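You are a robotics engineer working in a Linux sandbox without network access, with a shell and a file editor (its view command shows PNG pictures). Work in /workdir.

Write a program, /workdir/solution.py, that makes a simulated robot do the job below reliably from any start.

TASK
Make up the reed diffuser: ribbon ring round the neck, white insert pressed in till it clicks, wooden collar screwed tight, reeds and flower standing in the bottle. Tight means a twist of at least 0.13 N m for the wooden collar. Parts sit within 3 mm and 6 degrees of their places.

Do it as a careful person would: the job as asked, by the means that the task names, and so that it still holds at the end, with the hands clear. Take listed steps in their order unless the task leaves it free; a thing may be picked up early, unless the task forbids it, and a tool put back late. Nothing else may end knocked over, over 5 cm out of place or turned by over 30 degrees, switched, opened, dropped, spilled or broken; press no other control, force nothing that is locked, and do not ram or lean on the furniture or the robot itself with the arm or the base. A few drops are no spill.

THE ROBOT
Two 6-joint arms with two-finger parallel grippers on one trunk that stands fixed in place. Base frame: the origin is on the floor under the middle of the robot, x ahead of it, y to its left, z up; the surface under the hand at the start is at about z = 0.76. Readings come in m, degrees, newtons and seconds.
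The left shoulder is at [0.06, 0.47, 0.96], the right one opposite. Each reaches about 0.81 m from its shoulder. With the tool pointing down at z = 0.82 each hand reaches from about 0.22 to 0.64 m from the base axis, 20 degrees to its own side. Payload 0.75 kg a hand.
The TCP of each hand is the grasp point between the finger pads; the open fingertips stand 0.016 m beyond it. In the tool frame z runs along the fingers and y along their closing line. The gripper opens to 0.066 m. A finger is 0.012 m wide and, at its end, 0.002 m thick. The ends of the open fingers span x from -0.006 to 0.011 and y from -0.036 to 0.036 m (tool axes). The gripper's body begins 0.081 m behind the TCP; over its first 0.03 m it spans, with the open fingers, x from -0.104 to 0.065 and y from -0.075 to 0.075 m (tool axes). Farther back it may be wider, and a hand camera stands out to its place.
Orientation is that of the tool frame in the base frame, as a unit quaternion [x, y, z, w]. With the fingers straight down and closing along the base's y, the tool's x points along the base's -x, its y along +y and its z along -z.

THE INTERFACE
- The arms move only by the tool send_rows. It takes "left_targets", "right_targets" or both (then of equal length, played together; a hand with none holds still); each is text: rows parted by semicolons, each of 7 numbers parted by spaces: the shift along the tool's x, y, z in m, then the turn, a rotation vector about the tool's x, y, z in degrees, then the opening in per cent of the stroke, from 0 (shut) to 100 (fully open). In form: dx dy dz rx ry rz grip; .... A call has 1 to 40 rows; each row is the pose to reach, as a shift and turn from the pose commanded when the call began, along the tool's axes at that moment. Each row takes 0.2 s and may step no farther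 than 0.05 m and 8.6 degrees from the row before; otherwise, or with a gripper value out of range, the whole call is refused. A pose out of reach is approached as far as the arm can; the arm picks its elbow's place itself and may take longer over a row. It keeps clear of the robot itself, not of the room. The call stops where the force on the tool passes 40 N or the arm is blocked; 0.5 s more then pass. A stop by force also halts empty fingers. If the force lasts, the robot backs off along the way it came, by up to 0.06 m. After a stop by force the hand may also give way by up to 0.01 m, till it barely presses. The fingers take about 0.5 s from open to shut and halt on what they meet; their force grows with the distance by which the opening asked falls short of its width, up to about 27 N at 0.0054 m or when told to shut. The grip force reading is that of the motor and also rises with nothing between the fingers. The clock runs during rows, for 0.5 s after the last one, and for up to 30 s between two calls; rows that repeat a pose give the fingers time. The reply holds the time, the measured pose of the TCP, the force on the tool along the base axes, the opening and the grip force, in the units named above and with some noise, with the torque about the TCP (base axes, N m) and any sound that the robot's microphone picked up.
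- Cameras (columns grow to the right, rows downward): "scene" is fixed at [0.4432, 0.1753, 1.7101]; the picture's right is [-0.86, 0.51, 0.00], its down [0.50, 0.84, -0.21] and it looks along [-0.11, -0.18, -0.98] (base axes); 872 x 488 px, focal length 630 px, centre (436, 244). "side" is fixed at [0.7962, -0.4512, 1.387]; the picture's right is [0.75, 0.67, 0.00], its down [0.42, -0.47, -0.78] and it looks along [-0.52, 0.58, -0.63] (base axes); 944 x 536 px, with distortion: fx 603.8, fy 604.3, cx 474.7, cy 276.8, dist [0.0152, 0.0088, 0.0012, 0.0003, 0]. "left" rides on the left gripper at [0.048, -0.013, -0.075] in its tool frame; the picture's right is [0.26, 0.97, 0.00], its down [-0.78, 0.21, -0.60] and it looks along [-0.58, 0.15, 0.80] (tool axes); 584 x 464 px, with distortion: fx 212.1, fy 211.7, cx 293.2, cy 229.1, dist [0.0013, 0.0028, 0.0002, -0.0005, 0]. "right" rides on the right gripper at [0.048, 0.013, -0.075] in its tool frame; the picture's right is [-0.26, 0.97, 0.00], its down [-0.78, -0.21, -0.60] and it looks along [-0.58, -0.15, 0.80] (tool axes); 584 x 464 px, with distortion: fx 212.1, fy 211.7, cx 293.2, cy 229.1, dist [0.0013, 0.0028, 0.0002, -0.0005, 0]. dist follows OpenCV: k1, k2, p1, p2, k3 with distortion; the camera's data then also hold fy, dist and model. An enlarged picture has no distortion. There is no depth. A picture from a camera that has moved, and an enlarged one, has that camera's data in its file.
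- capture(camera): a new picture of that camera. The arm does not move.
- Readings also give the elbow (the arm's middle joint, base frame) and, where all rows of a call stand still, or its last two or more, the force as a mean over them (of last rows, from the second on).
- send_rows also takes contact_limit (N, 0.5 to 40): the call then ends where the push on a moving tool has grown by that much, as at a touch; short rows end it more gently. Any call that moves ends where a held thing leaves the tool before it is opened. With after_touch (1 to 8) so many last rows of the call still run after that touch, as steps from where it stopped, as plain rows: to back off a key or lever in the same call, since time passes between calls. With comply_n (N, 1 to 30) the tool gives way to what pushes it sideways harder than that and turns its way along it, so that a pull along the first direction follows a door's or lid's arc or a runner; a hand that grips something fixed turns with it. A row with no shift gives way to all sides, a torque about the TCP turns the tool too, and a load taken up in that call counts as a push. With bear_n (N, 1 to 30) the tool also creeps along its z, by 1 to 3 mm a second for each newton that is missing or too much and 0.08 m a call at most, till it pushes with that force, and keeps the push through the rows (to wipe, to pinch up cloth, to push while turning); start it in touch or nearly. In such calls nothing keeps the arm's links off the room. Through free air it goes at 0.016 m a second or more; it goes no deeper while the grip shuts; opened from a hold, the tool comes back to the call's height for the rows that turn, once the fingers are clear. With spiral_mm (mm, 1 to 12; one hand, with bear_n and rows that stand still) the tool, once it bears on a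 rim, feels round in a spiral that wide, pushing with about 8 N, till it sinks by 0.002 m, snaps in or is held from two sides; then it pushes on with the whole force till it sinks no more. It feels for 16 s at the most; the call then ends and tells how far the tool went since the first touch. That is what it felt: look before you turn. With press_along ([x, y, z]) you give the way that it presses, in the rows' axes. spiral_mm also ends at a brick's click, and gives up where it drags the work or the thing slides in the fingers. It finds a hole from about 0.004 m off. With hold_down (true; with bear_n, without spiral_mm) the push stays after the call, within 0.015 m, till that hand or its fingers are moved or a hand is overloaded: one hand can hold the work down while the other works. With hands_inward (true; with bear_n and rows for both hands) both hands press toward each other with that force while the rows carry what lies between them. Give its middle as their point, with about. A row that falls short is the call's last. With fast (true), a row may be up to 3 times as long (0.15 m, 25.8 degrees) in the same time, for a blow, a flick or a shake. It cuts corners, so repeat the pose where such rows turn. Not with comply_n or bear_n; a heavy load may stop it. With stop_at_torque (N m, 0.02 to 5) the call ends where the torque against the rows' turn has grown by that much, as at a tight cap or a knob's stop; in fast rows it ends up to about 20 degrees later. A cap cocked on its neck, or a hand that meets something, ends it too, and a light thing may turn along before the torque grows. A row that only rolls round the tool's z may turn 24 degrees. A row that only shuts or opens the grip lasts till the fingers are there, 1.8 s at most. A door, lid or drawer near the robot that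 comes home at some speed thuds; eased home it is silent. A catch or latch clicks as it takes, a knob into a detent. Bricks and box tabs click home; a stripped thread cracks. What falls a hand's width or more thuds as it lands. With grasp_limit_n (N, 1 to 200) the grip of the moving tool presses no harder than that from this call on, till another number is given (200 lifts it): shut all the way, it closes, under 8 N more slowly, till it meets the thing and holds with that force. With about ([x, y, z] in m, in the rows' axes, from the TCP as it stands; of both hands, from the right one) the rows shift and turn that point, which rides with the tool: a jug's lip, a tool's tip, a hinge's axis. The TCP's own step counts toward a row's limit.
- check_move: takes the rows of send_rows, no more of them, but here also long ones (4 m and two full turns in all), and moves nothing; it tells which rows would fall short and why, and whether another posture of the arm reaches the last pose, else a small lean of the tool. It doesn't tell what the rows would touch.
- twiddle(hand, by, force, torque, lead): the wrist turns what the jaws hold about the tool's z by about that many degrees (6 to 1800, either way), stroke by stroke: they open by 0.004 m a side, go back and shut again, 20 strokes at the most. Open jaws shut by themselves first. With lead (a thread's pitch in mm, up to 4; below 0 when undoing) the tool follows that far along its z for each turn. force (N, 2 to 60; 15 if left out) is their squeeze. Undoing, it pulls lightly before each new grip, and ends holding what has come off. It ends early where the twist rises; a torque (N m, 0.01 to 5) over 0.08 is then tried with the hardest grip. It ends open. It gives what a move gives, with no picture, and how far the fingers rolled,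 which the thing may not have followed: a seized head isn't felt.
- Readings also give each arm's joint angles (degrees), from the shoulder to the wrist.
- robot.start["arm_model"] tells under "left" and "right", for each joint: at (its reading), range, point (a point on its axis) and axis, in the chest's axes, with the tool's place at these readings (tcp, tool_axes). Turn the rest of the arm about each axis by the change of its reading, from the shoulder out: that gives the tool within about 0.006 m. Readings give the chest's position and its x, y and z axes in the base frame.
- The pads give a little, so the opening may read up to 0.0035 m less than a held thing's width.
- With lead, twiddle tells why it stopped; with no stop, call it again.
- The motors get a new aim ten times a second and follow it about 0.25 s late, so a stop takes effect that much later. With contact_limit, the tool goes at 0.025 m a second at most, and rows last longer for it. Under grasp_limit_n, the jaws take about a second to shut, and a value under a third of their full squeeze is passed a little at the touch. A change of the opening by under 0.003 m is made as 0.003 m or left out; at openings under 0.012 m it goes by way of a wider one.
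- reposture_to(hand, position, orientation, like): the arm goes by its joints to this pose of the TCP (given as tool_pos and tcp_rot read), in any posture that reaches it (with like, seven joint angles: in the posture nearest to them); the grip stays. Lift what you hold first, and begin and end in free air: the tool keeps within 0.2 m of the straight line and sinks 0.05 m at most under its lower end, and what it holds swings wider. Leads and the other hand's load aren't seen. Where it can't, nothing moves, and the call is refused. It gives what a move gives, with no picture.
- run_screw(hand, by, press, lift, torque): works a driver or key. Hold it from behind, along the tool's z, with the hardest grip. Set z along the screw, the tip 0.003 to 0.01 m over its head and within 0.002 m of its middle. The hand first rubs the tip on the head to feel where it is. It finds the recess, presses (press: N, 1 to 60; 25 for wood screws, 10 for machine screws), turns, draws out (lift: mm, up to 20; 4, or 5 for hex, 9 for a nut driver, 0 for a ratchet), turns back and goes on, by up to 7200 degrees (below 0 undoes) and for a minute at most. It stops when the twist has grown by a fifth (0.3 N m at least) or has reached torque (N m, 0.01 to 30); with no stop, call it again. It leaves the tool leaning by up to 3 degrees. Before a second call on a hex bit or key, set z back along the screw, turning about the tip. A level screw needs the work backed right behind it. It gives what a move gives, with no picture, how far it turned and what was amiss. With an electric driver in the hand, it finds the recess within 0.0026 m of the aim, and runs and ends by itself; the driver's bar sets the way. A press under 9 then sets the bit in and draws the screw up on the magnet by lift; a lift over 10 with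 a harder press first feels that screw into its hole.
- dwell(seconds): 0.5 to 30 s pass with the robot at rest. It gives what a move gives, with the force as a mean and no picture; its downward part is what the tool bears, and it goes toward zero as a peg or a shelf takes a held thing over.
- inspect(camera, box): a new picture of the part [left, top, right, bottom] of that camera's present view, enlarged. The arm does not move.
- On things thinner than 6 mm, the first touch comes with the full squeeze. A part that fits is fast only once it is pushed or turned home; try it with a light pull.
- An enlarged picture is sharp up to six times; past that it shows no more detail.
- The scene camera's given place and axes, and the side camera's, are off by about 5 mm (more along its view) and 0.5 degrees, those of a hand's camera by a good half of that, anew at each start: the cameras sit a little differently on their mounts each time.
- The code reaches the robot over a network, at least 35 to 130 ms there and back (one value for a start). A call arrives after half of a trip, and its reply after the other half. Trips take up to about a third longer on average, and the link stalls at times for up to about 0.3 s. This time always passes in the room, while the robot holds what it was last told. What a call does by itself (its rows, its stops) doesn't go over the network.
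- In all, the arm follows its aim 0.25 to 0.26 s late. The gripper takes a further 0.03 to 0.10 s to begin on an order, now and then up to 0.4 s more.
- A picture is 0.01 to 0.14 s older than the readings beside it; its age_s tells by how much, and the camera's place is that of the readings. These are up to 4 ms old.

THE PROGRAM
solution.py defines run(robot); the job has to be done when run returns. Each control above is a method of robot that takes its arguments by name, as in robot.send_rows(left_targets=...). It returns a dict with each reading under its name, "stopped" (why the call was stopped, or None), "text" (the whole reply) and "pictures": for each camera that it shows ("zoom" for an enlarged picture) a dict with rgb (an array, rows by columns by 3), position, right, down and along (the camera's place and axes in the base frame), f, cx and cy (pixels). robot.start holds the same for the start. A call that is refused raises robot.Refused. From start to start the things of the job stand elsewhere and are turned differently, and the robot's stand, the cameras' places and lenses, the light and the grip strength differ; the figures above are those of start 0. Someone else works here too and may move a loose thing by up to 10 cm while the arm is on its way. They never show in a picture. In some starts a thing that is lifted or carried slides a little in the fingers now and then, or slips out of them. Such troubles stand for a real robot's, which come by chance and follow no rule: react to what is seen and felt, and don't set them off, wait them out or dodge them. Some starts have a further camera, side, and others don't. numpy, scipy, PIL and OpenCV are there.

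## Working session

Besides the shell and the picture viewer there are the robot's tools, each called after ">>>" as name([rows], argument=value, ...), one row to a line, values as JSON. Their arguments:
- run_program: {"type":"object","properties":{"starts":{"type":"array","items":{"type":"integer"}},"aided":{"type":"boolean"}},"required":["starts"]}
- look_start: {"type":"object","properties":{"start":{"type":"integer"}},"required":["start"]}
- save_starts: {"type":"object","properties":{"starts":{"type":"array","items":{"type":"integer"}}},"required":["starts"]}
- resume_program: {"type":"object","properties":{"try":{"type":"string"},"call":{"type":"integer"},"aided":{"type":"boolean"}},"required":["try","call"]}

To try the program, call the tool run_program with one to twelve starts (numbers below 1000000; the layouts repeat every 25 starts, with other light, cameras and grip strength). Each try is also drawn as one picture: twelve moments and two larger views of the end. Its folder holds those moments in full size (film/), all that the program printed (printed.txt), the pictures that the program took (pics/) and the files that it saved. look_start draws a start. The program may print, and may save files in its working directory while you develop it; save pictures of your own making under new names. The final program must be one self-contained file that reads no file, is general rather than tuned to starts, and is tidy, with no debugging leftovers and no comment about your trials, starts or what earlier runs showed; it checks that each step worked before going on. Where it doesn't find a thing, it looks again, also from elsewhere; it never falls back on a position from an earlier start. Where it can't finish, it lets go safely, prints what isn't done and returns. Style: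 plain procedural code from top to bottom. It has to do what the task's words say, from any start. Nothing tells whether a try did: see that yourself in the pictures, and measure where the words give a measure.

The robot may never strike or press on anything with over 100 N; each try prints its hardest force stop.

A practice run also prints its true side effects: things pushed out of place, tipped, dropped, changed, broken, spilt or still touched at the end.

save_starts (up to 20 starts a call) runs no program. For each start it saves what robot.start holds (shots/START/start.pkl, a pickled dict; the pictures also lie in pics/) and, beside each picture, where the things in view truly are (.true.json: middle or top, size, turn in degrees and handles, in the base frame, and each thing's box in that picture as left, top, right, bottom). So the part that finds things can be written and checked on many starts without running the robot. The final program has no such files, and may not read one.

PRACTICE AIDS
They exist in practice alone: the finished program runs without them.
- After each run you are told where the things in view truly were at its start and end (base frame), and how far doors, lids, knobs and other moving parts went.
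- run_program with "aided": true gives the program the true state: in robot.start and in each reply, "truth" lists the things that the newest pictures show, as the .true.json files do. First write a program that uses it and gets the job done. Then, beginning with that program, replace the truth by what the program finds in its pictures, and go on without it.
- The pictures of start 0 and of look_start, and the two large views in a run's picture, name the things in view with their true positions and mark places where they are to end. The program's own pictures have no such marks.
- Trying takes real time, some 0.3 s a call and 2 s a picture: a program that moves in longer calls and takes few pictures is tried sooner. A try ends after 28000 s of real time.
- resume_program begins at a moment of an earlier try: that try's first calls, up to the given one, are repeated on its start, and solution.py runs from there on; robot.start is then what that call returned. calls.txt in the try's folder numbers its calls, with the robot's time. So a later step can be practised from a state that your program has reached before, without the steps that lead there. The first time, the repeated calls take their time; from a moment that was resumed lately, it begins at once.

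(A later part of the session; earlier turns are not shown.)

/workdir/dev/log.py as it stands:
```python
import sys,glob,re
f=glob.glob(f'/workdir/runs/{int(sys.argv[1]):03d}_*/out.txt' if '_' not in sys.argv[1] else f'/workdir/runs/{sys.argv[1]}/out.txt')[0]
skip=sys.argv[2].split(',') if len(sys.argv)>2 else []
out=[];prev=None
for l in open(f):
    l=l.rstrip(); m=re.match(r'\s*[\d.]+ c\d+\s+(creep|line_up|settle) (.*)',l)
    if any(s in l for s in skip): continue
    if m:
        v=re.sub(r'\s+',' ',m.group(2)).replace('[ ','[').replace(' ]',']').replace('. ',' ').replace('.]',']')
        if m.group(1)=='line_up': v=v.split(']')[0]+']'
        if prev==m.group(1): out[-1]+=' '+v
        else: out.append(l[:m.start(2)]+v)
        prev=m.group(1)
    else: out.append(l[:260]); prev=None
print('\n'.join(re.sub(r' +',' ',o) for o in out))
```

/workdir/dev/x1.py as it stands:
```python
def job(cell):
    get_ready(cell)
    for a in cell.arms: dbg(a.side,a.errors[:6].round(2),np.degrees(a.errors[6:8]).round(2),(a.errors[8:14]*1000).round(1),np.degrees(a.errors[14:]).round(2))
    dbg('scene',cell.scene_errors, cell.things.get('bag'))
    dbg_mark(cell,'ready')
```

```bash
cd /workdir && cat dev/x17.py && cat build.sh && wc -l src/*.py
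```

```text
def job(cell):
    left,right=cell.arms; cell.things['ring'].axes=turn(2,-45)
    d=turn(2,39-90)@turn(1,-8)@X; cell.things['flower']=Record(name='flower',place=np.array([0.302,-0.114,0.765])-0.118*d,axes=swing(Z,d))
    b=cell.things['bottle'].place; cell.things['insert']=Record(name='insert',place=b+0.1085*Z,axes=np.eye(3))
    park(cell,left)
    p=plan_screwing(cell,left,b); cell.plan=p; hold_bottle(cell,p.holding); arm=left
    set_grip(cell,arm,0.017); travel(cell,arm,raised(arm,p.joints,0.05),margin=0.015)
    tip=FINGERTIP*Z
    for h in(0.02,0.005):
        ins=cell.things['insert']; view=look(cell,arm,ins.place,0.035)
        f=refit(cell,view,ins,reach=0.004,slack=(0.004,0.004,0.001),lean=2); dbg(f.match); dbg_compare(f); top=f.place+0.0127*Z
        line_up(cell,arm,tip,top,p.axes,0.001); lower(cell,arm,tip,top[2]+h,0.003)
    dbg_mark(cell,'press'); _ST.joints=True
    goal=landing(arm,exact_joints(arm),tip,top[2]-0.003)
    for k in range(22):
        r=send(cell,arm,list(line(arm.aim,arm.aim+0.7*(goal-exact_joints(arm)),3)[1:]))
        if 'click' in r['text'] or r['stopped'] or abs(arm.force[2])>33: dbg(r['text'][-400:],list(r)); break
    look(cell,arm,top,0.035); dbg_true('insert','bottle'); dbg_mark(cell,'pressed')
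#!/bin/bash
# build.sh            -> full debug build;  build.sh x1 [cell.pkl] -> experiment dev/x1.py (optionally resumed from a saved cell); build.sh final
cd /workdir
if [ "$1" = final ]; then cat src/p*.py | grep -v '#DBG' > solution.py; exit; fi
cat src/p*.py dev/dbg.py > solution.py
if [ -n "$1" ] && [ "$1" != - ]; then cat dev/$1.py >> solution.py; fi
python - "$2" >> solution.py <<'PY'
import sys,base64,zlib,pickle,re
f=sys.argv[1]
if f:
    c=pickle.load(open(f,'rb'))
    import numpy as np
    for p in c.cameras.values(): p['rgb']=np.zeros_like(p['rgb'])
    print('_CELL=%r'%base64.b64encode(zlib.compress(pickle.dumps(c)))); print('_ST.calls=%s'%re.findall(r'_(\d+)\.pkl',f)[0])
else: print('_CELL=None')
print('''
def run(robot):
    import base64,zlib,traceback
    robot=dbg_wrap(robot)
    if _CELL: cell=_pk.loads(zlib.decompress(base64.b64decode(_CELL))); cell.robot=robot
    else: cell=make_cell(robot)
    try: job(cell)
    except Exception: dbg(traceback.format_exc()); print(traceback.format_exc()[-300:])
    dbg_end()''')
PY
   81 src/p1_base.py
  311 src/p2_vision.py
  298 src/p3_arm.py
  140 src/p4_plan.py
  260 src/p5_map.py
  184 src/p6_parts.py
   69 src/p7_hold.py
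   92 src/p8_insert.py
 1435 total
```

>>> resume_program(try="040_start0", call=414, aided=true)

```text
start 0: the program ran to its end; ended at 722 s after 49 calls; force stops 0; side effects: rd bottle is still touched; rd insert is still touched; picture: runs/042_start0/film.png
truly, at the start (base frame, m): diffuser bottle middle [0.439, 0.083, 0.819], turned -46.0 degrees; ribbon ring middle [0.516, -0.139, 0.764], turned -17.0 degrees; reed middle [0.389, -0.047, 0.859], turned -90.0 degrees; reed middle [0.389, -0.123, 0.859], turned -90.0 degrees; reed middle [0.441, -0.047, 0.859], turned -90.0 degrees; wood flower middle [0.302, -0.114, 0.765], turned 39.0 degrees; neck insert middle [0.497, 0.21, 0.766], turned -7.0 degrees; wooden collar middle [0.338, 0.009, 0.772], turned 29.0 degrees; reed block middle [0.415, -0.085, 0.777], turned -90.0 degrees; 25 dollar hang tag middle [0.338, 0.287, 0.76], turned 177.0 degrees; 35 dollar hang tag middle [0.395, 0.287, 0.76], turned 180.0 degrees; 50 dollar hang tag middle [0.452, 0.287, 0.76], turned -177.0 degrees; fern gift bow middle [0.703, 0.191, 0.986], turned -88.0 degrees; fern gift bag front handle middle [0.721, 0.195, 1.003], turned -88.0 degrees; fern gift bag back handle middle [0.767, 0.2, 1.009], turned -90.0 degrees; bottle cap middle [0.744, 0.234, 0.914], turned -83.0 degrees
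truly, at the end (base frame, m): diffuser bottle middle [0.44, 0.083, 0.819], turned -47.0 degrees; ribbon ring middle [0.437, 0.081, 0.857], turned -46.0 degrees; reed middle [0.389, -0.047, 0.859], turned -90.0 degrees; reed middle [0.389, -0.123, 0.859], turned -90.0 degrees; reed middle [0.441, -0.047, 0.859], turned -90.0 degrees; wood flower middle [0.302, -0.114, 0.765], turned 39.0 degrees; neck insert middle [0.439, 0.083, 0.875], turned -31.0 degrees; wooden collar middle [0.338, 0.009, 0.772], turned 29.0 degrees; reed block middle [0.415, -0.085, 0.777], turned -90.0 degrees; 50 dollar hang tag middle [0.452, 0.287, 0.76], turned -177.0 degrees; 35 dollar hang tag middle [0.395, 0.287, 0.76], turned 180.0 degrees; 25 dollar hang tag middle [0.338, 0.287, 0.76], turned 177.0 degrees; packed bath pouf middle [0.696, 0.217, 0.815], turned -86.0 degrees; fern gift bow middle [0.703, 0.191, 0.986], turned -88.0 degrees; fern gift bag middle [0.736, 0.201, 0.861]; clear cap middle [0.75, 0.159, 0.934], turned -85.0 degrees
```

```bash
cd /workdir && python dev/log.py 42 | tail -60
```

```text
 0.0 c414 travel left 0 2 [-10. -29. 108. 7. 81. -10.] [0.07 0.221]
 666.6 c416 travel right 13 3 [ 70. 46. 94. -121. 43. 143.] [0.221 0.008]
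 673.8 c419 side view 0.794392523364486 [-0.582 -0.185 -0.3601]
 676.0 c420 line_up [3.1 5.9 -0] [-2.4 -2.5 -0] [0.2 -1.2 -0] [-0.5 0.2 -0]
 684.2 c426 hold 0.0461 [-0.6848 -0.0302 1.4653] 0.348810200483929
 685.2 c427 travel left 0 2 [ 44. 37. 58. 3. 81. -61.] [0.221 0.037]
 689.0 c429 0.946969696969697
 689.0 c429 CMP insert [ 0.7 -0.3 0.9] 1.9 0
 689.0 c429 line_up [-1.6 0.5 -0] [-3 1.6 -0] [1 -0.8 -0] [1 0.8 -0] [-0.8 0.3 -0]
 695.7 c436 0.9523809523809523
 695.7 c436 CMP insert [ 0.6 -0.4 0.7] 1.9 0
 695.7 c436 line_up [0.9 -1 -0] [0.2 -0.4 -0]
 699.6 c440 MARK press
 700.6 c441 J l aim [ 44.08 40.71 57.57 3.58 81.4 -61.38] lag [-0.16 1.03 -0.26 0.09 0.09 0.11] p [440.1 82. 896.5] F [-9.4 8.9 0.9] T [-0.16 -0.11 0.03] o 0.0173
 701.6 c442 J l aim [ 44.09 40.65 57.88 3.62 81.04 -61.37] lag [-0.17 1.12 -0.61 0.06 0.47 0.09] p [440.2 82. 896.5] F [-6.6 6.1 2.5] T [ 0. 0.07 -0.02] o 0.0173
 702.6 c443 J l aim [ 44.11 40.57 58.22 3.65 80.67 -61.35] lag [-0.2 1.07 -0.69 0.05 0.48 0.05] p [440.4 81.8 896.4] F [-1.5 1.6 7.3] T [ 0.24 0.14 -0.03] o 0.0173
 703.6 c444 J l aim [ 44.13 40.58 58.38 3.67 80.55 -61.32] lag [-0.19 1.1 -0.93 -0.08 0.63 0.16] p [440.6 81.7 896.4] F [ 3.5 -2.3 9.3] T [ 0.28 0.19 -0.03] o 0.0173
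 704.6 c445 J l aim [ 44.13 40.57 58.59 3.76 80.41 -61.39] lag [-0.17 1.15 -1.19 -0.18 0.77 0.24] p [440.6 81.5 896.3] F [ 2.8 -1.4 11.1] T [ 0.33 0.15 -0.06] o 0.0173
 705.5 c446 J l aim [ 44.11 40.52 58.84 3.86 80.27 -61.47] lag [-0.2 1.06 -1.19 -0.21 0.47 0.26] p [441.2 81.2 896.4] F [ 6. -5.1 10.8] T [0.3 0.11 0. ] o 0.0176
 706.5 c447 J l aim [ 44.13 40.57 58.92 3.91 80.44 -61.5 ] lag [-0.32 0.94 -1.14 -0.02 0.17 -0.11] p [441.2 81.3 896.3] F [ 2.8 -2.1 10.2] T [ 0.07 -0.15 -0.01] o 0.0176
 707.5 c448 J l aim [ 44.22 40.67 58.9 3.79 80.7 -61.25] lag [-0.37 0.84 -1.14 0.06 0.15 -0.32] p [440.5 81.7 896.4] F [-3.3 4.2 5.7] T [-0.06 -0.23 -0.05] o 0.0176
 708.5 c449 J l aim [ 44.28 40.77 58.9 3.7 80.79 -61.03] lag [-0.44 0.74 -1.13 0.16 0.06 -0.37] p [440.5 81.7 896.4] F [ 2.1 -0.9 8.7] T [ 0.08 0.02 -0.03] o 0.0176
 709.5 c450 J l aim [ 44.35 40.87 58.9 3.61 80.88 -60.93] lag [-0.5 0.64 -1.11 0.25 -0.05 -0.32] p [440.5 81.7 896.4] F [ 5.9 -3. 10.5] T [ 0.13 0.06 -0.05] o 0.0176
 710.5 c451 J l aim [ 44.41 40.97 58.88 3.51 80.98 -60.94] lag [-0.57 0.53 -1.1 0.35 -0.15 -0.31] p [440.5 81.7 896.4] F [ 5.3 -5.5 12. ] T [ 0.2 0.09 -0.03] o 0.0176
 711.5 c452 J l aim [ 44.48 41.08 58.87 3.42 81.09 -60.94] lag [-0.5 0.36 -0.95 0.09 -0.39 -0.12] p [440.5 81.7 896.3] F [0.6 0.4 9.5] T [-0.04 -0.31 -0.01] o 0.0176
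 712.5 c453 J l aim [ 44.45 41.22 58.76 3.57 81.29 -61.08] lag [-0.47 0.18 -0.79 -0.05 -0.6 0.02] p [440.4 81.8 896.4] F [-0.4 2.1 9.2] T [-0.09 -0.3 -0.02] o 0.0176
 713.5 c454 J l aim [ 44.42 41.4 58.61 3.71 81.49 -61.22] lag [-0.47 0.29 -1.17 -0.14 -0.21 -0.01] p [440.3 81.9 896.4] F [-3.5 4.3 8.6] T [-0.06 -0.34 0.03] o 0.0176
 714.5 c455 J l aim [ 44.41 41.38 58.83 3.82 81.28 -61.24] lag [-0.46 0.31 -1.39 -0.25 0. 0.01] p [440.3 81.9 896.4] F [-2.9 2.7 9.6] T [ 0.04 -0.27 0. ] o 0.0176
 715.5 c456 J l aim [ 44.4 41.35 59.05 3.92 81.07 -61.26] lag [-0.51 0.22 -1.39 -0.2 -0.1 0.1 ] p [440.5 81.8 896.4] F [ 9.3 -6.6 15.5] T [ 0.28 0.02 -0.05] o 0.0176
 716.5 c457 J l aim [ 44.43 41.41 59.12 3.92 81.08 -61.33] lag [-0.54 0.06 -1.27 -0.18 -0.29 0.08] p [440.4 81.7 896.4] F [ 7.5 -5.5 16.1] T [ 0.23 -0.09 -0.03] o 0.0176
 717.5 c458 J l aim [ 44.46 41.54 59.06 3.91 81.21 -61.34] lag [-0.57 -0.08 -1.18 -0.17 -0.45 0.08] p [440.4 81.8 896.4] F [ 3. -1.1 13. ] T [ 0.02 -0.25 -0.01] o 0.0176
 718.5 c459 J l aim [ 44.5 41.68 58.97 3.9 81.36 -61.34] lag [-0.63 -0.03 -1.45 -0.08 -0.2 0.06] p [440.3 81.8 896.3] F [-2.8 3.5 12. ] T [-0.03 -0.32 0.01] o 0.0176
 719.5 c460 J l aim [ 44.55 41.68 59.14 3.83 81.23 -61.33] lag [-0.68 -0.06 -1.55 -0.02 -0.1 0.05] p [440.2 81.9 896.3] F [ 1. 1.5 13.5] T [ 0.08 -0.29 -0.01] o 0.0176
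 720.5 c461 J l aim [ 44.6 41.71 59.26 3.77 81.12 -61.32] lag [-0.73 -0.15 -1.55 0.06 -0.15 -0.06] p [440.3 81.8 896.3] F [ 6.8 -5. 17.2] T [ 0.29 -0.03 -0.02] o 0.0176
 721.5 c462 J l aim [ 44.65 41.78 59.29 3.69 81.13 -61.23] lag [-0.7 -0.15 -1.71 -0.1 -0.03 0.15] p [440.4 81.8 896.2] F [-3.4 4.5 14.2] T [-0.13 -0.26 -0.02] o 0.0176
 721.5 c463 TRUE insert [0.439 0.083 0.8685] yaw -31.0 tilt 1
 721.5 c463 TRUE bottle [0.44 0.083 0.76 ] yaw -47.0 tilt 0
 721.5 c463 MARK pressed
```

```bash
cd /workdir && cat src/p1_base.py src/p3_arm.py
```

```text
"""Make up the reed diffuser: ribbon ring, insert, collar, reeds and flower.

The scene camera maps the table, the hand cameras calibrate the arms and measure every
grasp and every fit, and each step is checked in pictures before the next one begins.
Lengths are in metres, angles in degrees, all in the base frame unless a name says otherwise.
"""
from types import SimpleNamespace as Record

import cv2
import numpy as np
from scipy.ndimage import gaussian_filter1d
from scipy.optimize import least_squares
from scipy.spatial.transform import Rotation

X, Y, Z = np.eye(3)
TABLE = 0.76

# Round parts as stacks of cylinders (radius, bottom, top), and the radii of their holes.
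SHOULDER, MOUTH = 0.092, 0.118
STACK = {
    "ring": [(0.020, 0.0, 0.009)],
    "insert": [(0.0096, 0.0, 0.0004), (0.01003, 0.0004, 0.0105), (0.0126, 0.0105, 0.0109),
               (0.01296, 0.0109, 0.0122), (0.0125, 0.0122, 0.0127)],
    "collar": [(0.0195, 0.0, 0.024)],
    "bottle": [(0.0236, 0.001, 0.045), (0.024, 0.045, 0.089), (0.0215, 0.089, SHOULDER), (0.0128, SHOULDER, MOUTH)],
}
HOLE = {"ring": 0.0144, "insert": 0.007, "collar": 0.009}
BOW = np.array([[x, y, 0.0045] for x in np.arange(-0.018, 0.019, 0.003) for y in (-0.023, -0.025)])
BLOCK = np.array([0.110, 0.090, 0.034])
REED_HOLES = [np.array([x, y, 0.0]) for x in (-0.038, 0.038) for y in (-0.026, 0.026)]
REED, STEM, HEAD, STICK_RADIUS = 0.190, 0.200, 0.036, 0.002


# ---------------------------------------------------------------- geometry

def norm(v):
    return np.linalg.norm(v, axis=-1)


def unit(v):
    return v / np.maximum(norm(v), 1e-12)[..., None]


def angle_between(a, b):
    return np.degrees(np.arccos(np.clip(np.sum(unit(a) * unit(b), axis=-1), -1, 1)))


def turn(axis, degrees):
    """Rotation matrices about the x, y or z axis (0, 1, 2), one for each angle."""
    a = np.radians(degrees)
    i, j = (axis + 1) % 3, (axis + 2) % 3
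    m = np.zeros(np.shape(a) + (3, 3))
    m[..., axis, axis] = 1
    m[..., i, i] = m[..., j, j] = np.cos(a)
    m[..., j, i] = np.sin(a)
    m[..., i, j] = -m[..., j, i]
    return m


def spin(vector):
    """Rotation matrix of a rotation vector in radians."""
    return Rotation.from_rotvec(vector).as_matrix()


def swing(a, b):
    """The smallest rotation that takes direction a to direction b."""
    return spin(unit(np.cross(a, b)) * np.radians(angle_between(a, b)))


def heading(v):
    return np.degrees(np.arctan2(v[..., 1], v[..., 0]))


def circle(radius, z, count=72):
    a = np.linspace(0, 2 * np.pi, count, endpoint=False)
    return np.stack([radius * np.cos(a), radius * np.sin(a), np.full(count, z)], axis=1)


def line(a, b, count):
    return a + np.linspace(0, 1, count)[:, None] * (b - a)



# ---------------------------------------------------------------- the arms

UPPER_ARM, FOREARM, HAND = np.array([0.0595, 0, 0.3]), 0.3, 0.1997
STROKE, FINGERTIP = 0.066, 0.016
# The joint ranges in use keep the elbow and the wrist away from their straight positions.
LOWEST, HIGHEST = np.array([-170, -80, 22, -170, 20, -170]), np.array([170, 68, 150, 170, 118, 170])
RAISE = np.array([0, -1.0, 0, 0, 0, 0])
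# An arm's errors, by their usual size: joint offsets, lean and shift of its foot, shift and turn of its camera.
ARM_ERRORS = np.array([2.0, 1.2, 1.2, 3.0, 2.0, 2.5] + [0.008] * 2 + [0.003] * 3 + [0.0025] * 3 + [0.005] * 3)
NO_ERRORS = 0 * ARM_ERRORS


def make_arm(start, side):
    sign = 1 if side == "right" else -1
    arm = Record(side=side, mirror=np.array([sign, 1, 1, sign, 1, sign]), errors=NO_ERRORS.copy(),
                 shoulder=np.array([0.06, -0.47 * sign, 0.96]), grip=100.0, load=None, adrift=True)
    take_readings(arm, start)
    eye, axes = camera_frame(start["pictures"][side])
    arm.mount = (eye - arm.read_place) @ arm.read_axes, arm.read_axes.T @ axes
    arm.aim = arm.joints
    return arm


def camera_frame(picture):
    axes = np.stack([picture["right"], picture["down"], picture["along"]], axis=1)
    return np.asarray(picture["position"]), Rotation.from_matrix(axes).as_matrix()


def take_readings(arm, reply):
    arm.joints = np.delete(reply[arm.side + "_joint angles"], 2)
    arm.read_place = np.array(reply[arm.side + "_tool_pos"])
    arm.read_axes = Rotation.from_quat(reply[arm.side + "_tcp_rot"]).as_matrix()
    arm.opening = reply[arm.side + "_opening"]
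    arm.force = np.array(reply[arm.side + "_wrist_force"])


def links(arm, joints, errors=None):
    """Elbow, wrist, TCP and tool axes for joint readings, with the arm's known errors."""
    errors = arm.errors if errors is None else errors
    q = np.moveaxis((joints + errors[:6]) * arm.mirror, -1, 0)
    foot = spin([errors[6], errors[7], 0]) @ turn(2, q[0])
    fore = foot @ turn(1, q[1] + q[2])
    axes = fore @ turn(2, q[3]) @ turn(1, q[4]) @ turn(2, q[5])
    elbow = arm.shoulder + errors[8:11] + foot @ turn(1, q[1]) @ UPPER_ARM
    wrist = elbow + FOREARM * fore[..., 2]
    return elbow, wrist, wrist + HAND * axes[..., 2], axes


def joints_for(arm, place, axes):
    """Joint readings that put the tool truly at these poses; nan where they are out of reach."""
    lean = spin([arm.errors[6], arm.errors[7], 0])
    wrist = (place - HAND * axes[..., 2] - arm.shoulder - arm.errors[8:11]) @ lean
    upper, crook = norm(UPPER_ARM), np.degrees(np.arctan2(UPPER_ARM[0], UPPER_ARM[2]))
    cosine = (norm(wrist) ** 2 - upper ** 2 - FOREARM ** 2) / (2 * upper * FOREARM)
    bend = np.arccos(np.where(np.abs(cosine) < 1, cosine, np.nan))
    rise = np.arctan2(norm(wrist[..., :2]), wrist[..., 2]) - np.arctan2(FOREARM * np.sin(bend), upper + FOREARM * cosine)
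    q0, q1, q2 = heading(wrist), np.degrees(rise) - crook, np.degrees(bend) + crook
    m = np.swapaxes(lean @ turn(2, q0) @ turn(1, q1 + q2), -1, -2) @ axes
    hand = np.degrees([np.arctan2(m[..., 1, 2], m[..., 0, 2]), np.arccos(np.clip(m[..., 2, 2], -1, 1)),
                       np.arctan2(m[..., 2, 1], -m[..., 2, 0])])
    return np.stack([q0, q1, q2, *hand], axis=-1) * arm.mirror - arm.errors[:6]


def range_left(joints):
    """Degrees to the nearest end of a joint's range; below 0 where a posture can't be taken."""
    return np.nan_to_num(np.minimum(joints - LOWEST, HIGHEST - joints).min(axis=-1), nan=-99)


def tool_axes(bearing, lean, roll=0.0):
    """Tool axes with the fingers down, then leaning toward a bearing; at roll 0 the camera trails."""
    return turn(2, bearing) @ turn(1, 180 - np.asarray(lean, float)) @ turn(2, roll)


def true_frame(arm, joints, place, axes, errors):
    """Where a frame that rides on the tool truly is, when it reads as place and axes."""
    read_place, read_axes = links(arm, joints, NO_ERRORS)[2:]
    true_place, true_axes = links(arm, joints, errors)[2:]
    change = true_axes @ np.swapaxes(read_axes, -1, -2)
    return true_place + (change @ (place - read_place)[..., None])[..., 0], change @ axes


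def tool_pose(arm):
    return true_frame(arm, arm.joints, arm.read_place, arm.read_axes, arm.errors)


def camera_on_tool(arm, place, axes, errors):
    return place + axes @ (arm.mount[0] + errors[11:14]), axes @ spin(errors[14:17]) @ arm.mount[1]


def exact_joints(arm):
    """The joint readings, refined by the finer reading of the tool's pose."""
    joints = joints_for(arm, *tool_pose(arm))
    return joints if np.all(np.abs(joints - arm.joints) < 1) else arm.joints


def carried(arm, pose=None):
    """The thing in a hand, in the base frame."""
    place, axes = pose or tool_pose(arm)
    return Record(name=arm.load.name, place=place + axes @ arm.load.place, axes=axes @ arm.load.axes)


def hold(arm, thing):
    place, axes = tool_pose(arm)
    arm.load = Record(name=thing.name, place=(thing.place - place) @ axes, axes=axes.T @ thing.axes)


# ---------------------------------------------------------------- moving

def note_reply(cell, arm, reply, moved_aim=False):
    """Take a reply's readings. Stops and self-guided calls leave the commanded pose unknown."""
    for each in cell.arms:
        take_readings(each, reply)
    if reply["stopped"] or moved_aim:
        arm.aim, arm.adrift = arm.joints, True
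    dbg_reply(cell, arm, reply)  #DBG
    return reply


def send(cell, arm, path, **options):
    """Play a list of joint postures, one for each row."""
    for first in range(0, len(path), 40):
        part = np.array(path[first:first + 40], float)
        origin, frame = links(arm, arm.aim, NO_ERRORS)[2:]
        places, axes = links(arm, part, NO_ERRORS)[2:]
        rows = np.c_[(places - origin) @ frame, Rotation.from_matrix(frame.T @ axes).as_rotvec(degrees=True),
                     np.full(len(part), arm.grip)]
        text = ";".join(" ".join(f"{value:.6f}" for value in row) for row in rows)
        reply = cell.robot.send_rows(**{arm.side + "_targets": text}, **options)
        arm.aim = part[-1]
        if note_reply(cell, arm, reply, "bear_n" in options)["stopped"]:
            break
    return reply


def paced(arm, corners, pace=1.0):
    """Rows along a joint path that ease in and out at each corner."""
    rows = []
    for a, b in zip(corners, corners[1:]):
        fine = line(a, b, 60)
        places, axes = links(arm, fine, NO_ERRORS)[2:]
        turns = np.degrees(Rotation.from_matrix(np.swapaxes(axes[:-1], 1, 2) @ axes[1:]).magnitude())
        effort = np.max([norm(np.diff(places, axis=0)) / 0.042, turns / 8, np.abs(np.diff(fine, axis=0)).max(1) / 10], 0)
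        effort = np.r_[0, np.cumsum(effort + 1e-9)] / pace
        speeds = np.array([0.4])
        while speeds.sum() < effort[-1]:
            count = np.arange(1, len(speeds) + 2)
            speeds = np.minimum(1, 0.4 * np.minimum(count, count[::-1]))
        shares = np.interp(np.cumsum(speeds) / speeds.sum() * effort[-1], effort, np.linspace(0, 1, 60))
        rows += [a + share * (b - a) for share in shares]
    return rows


def follow(cell, arm, path, **options):
    reply = send(cell, arm, path, **options)
    if reply["stopped"]:
        raise RuntimeError(f"the {arm.side} hand was {reply['stopped']}")


def shift_joints(cell, arm, change, pace=0.6):
    follow(cell, arm, paced(arm, [arm.aim, arm.aim + change], pace))


def straight(arm, shift, step):
    """The rows that shift the commanded pose along a straight line, as far as it is in reach."""
    place, axes = links(arm, arm.aim)[2:]
    path = joints_for(arm, line(place, place + shift, int(norm(shift) / step) + 2)[1:], axes)
    return path[np.cumprod(range_left(path) > -4, dtype=bool)]


def slide(cell, arm, shift, step=0.012):
    path = straight(arm, shift, step)
    if len(path):
        follow(cell, arm, path)


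def anchor(cell, arm):
    """Give the arm an absolute command in free air, so that its commanded pose is known again."""
    place, axes = links(arm, arm.aim, NO_ERRORS)[2:]
    try:
        reply = cell.robot.reposture_to(hand=arm.side, position=place.tolist(), like=np.insert(arm.aim, 2, 0).tolist(),
                                        orientation=Rotation.from_matrix(axes).as_quat().tolist())
    except cell.robot.Refused:
        return
    arm.adrift = False
    note_reply(cell, arm, reply)


def set_grip(cell, arm, width, force=200):
    arm.grip = float(np.clip(100 * width / STROKE, 0, 100))
    send(cell, arm, [arm.aim], grasp_limit_n=force)


def landing(arm, joints, point, height):
    """The posture in which the shoulder alone has brought a point of the tool to a height."""
    for _ in range(4):
        places, axes = links(arm, np.array([joints, joints + RAISE]))[2:]
        here, above = (places + axes @ point)[:, 2]
        joints = joints + RAISE * (height - here) / (above - here)
    return joints


def point_at(arm, joints, point):
    place, axes = links(arm, joints)[2:]
    return place + axes @ point


def point_now(arm, point):
    return point_at(arm, exact_joints(arm), point)


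def stroke(cell, arm, change, moving):
    """Correct some joints by backing them off and bringing them in from the same side as always.

    Friction makes small moves erratic, but a stroke of a few degrees always ends equally short.
    """
    back = np.array([2.0, 2.5, 3.5, 2.0, 2.0, 2.0]) * moving
    heights = links(arm, arm.aim + np.eye(6))[2][:, 2] - links(arm, arm.aim)[2][2]
    back *= np.where(heights > 0.0005, 1, -1)
    goal = arm.aim + change
    out = paced(arm, [arm.aim, goal + back], 2.0 if np.abs(change).max() < 1 and moving[1] == 0 else 1.0)
    follow(cell, arm, out + out[-1:] + ([goal + back / 2] if moving[:3].any() else []) + [goal])


def line_up(cell, arm, point, place, axes, tolerance, skew=1.5):
    """Set the joints so that lowering the shoulder alone brings the tool to axes and its point to place."""
    goal = joints_for(arm, place - axes @ point, axes)
    if range_left(goal) < -6:
        raise RuntimeError(f"the {arm.side} hand can't reach far enough")
    for attempt in range(30):
        joints = landing(arm, exact_joints(arm), point, place[2])
        miss = place - point_at(arm, joints, point)
        twist = np.degrees(Rotation.from_matrix(axes @ links(arm, joints)[3].T).as_rotvec())
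        askew = norm(twist * [1, 1, 0.3]) > skew * (1 + attempt / 10)
        dbg("   line_up", np.round(miss * 1000, 1), np.round(twist, 1))  #DBG
        if norm(miss) < tolerance * (1 + attempt / 30) and not askew:
            return attempt
        if askew or norm(miss) > 0.004:
            moving = np.array([1, 0, 1, 1, 1, 1])
            stroke(cell, arm, (goal - joints) * moving, moving)
        else:
            used = np.eye(6)[[1, 3, 4]]
            slopes = point_at(arm, joints + used, point) - point_at(arm, joints, point)
            change = np.linalg.solve(slopes @ slopes.T + 1e-7 * np.eye(3), slopes @ miss) @ used
            moving = np.array([0, 0, 0, 1, 1, 0])
            stroke(cell, arm, change * moving * (0.4 + 0.6 * ramp(norm(miss), 0.001, 0.003)), moving)
    raise RuntimeError(f"the {arm.side} hand doesn't settle")


def lower(cell, arm, point, height, slack=0.0015, most=0.012):
    """Lower a point of the tool to a height with the shoulder alone, which keeps it on a true arc.

    Gives up, and returns False, once the command lies by most beyond where the tool has got to.
    """
    lag = point_now(arm, point)[2] - point_at(arm, arm.aim, point)[2]
    for _ in range(25):
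        joints = exact_joints(arm)
        here = point_at(arm, joints, point)[2]
        if here < height + slack:
            return True
        if here - point_at(arm, arm.aim, point)[2] > max(lag, 0.003) + most:
            break
        drop = max(here - height - 0.006, min(0.7 * (here - height), 0.004), 0.0015)
        shift_joints(cell, arm, landing(arm, joints, point, here - drop) - joints, 0.4)
    return False


def sink(cell, arm, point, height):
    """Lower a point of the tool by its last millimetres, in steps small enough for the shoulder to follow smoothly.

    Returns False, and eases off, where something keeps it from getting there.
    """
    first = trail = point_now(arm, point)[2] - point_at(arm, arm.aim, point)[2]
    while point_now(arm, point)[2] > height + 0.0004 and trail < first + 0.0045:
        step = np.clip(0.4 * (point_now(arm, point)[2] - height), 0.0005, 0.0009)
        follow(cell, arm, [landing(arm, arm.aim, point, point_at(arm, arm.aim, point)[2] - step)] * 2)
        trail = point_now(arm, point)[2] - point_at(arm, arm.aim, point)[2]
        dbg("   creep", np.round((point_now(arm, point)[2] - height) * 1000, 1))  #DBG
    arrived = point_now(arm, point)[2] < height + 0.0004
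    follow(cell, arm, [arm.aim + RAISE * (0.2 if arrived else 0.9)])
    return arrived


def swivel(cell, arm, point, shift):
    """Shift a point of the tool with the waist alone, which leaves its height as it is."""
    slope = point_at(arm, arm.joints + np.eye(6)[0], point) - point_at(arm, arm.joints, point)
    follow(cell, arm, list(line(arm.aim, arm.aim + np.eye(6)[0] * (shift @ slope) / (slope @ slope), 9)[1:]))


def wrist_turn(cell, arm, point, rotation, shift, pause=0):
    """Turn the tool about one of its points and shift that sideways, with the waist and the wrist. Its height follows."""
    joints, used = exact_joints(arm), 0.1 * np.eye(6)[[0, 3, 4, 5]]
    moves = (point_at(arm, joints + used, point) - point_at(arm, joints, point))[:, :2]
    turns = Rotation.from_matrix(links(arm, joints + used)[3] @ links(arm, joints)[3].T).as_rotvec()
    weights = np.array([1, 1, 0.03, 0.03, 0.01])
    change = np.linalg.lstsq((np.c_[moves, turns] * weights).T, np.r_[shift[:2], rotation] * weights, rcond=None)[0] @ used
    follow(cell, arm, list(line(arm.aim, arm.aim + change, 6)[1:]) + [arm.aim + change] * pause)
```

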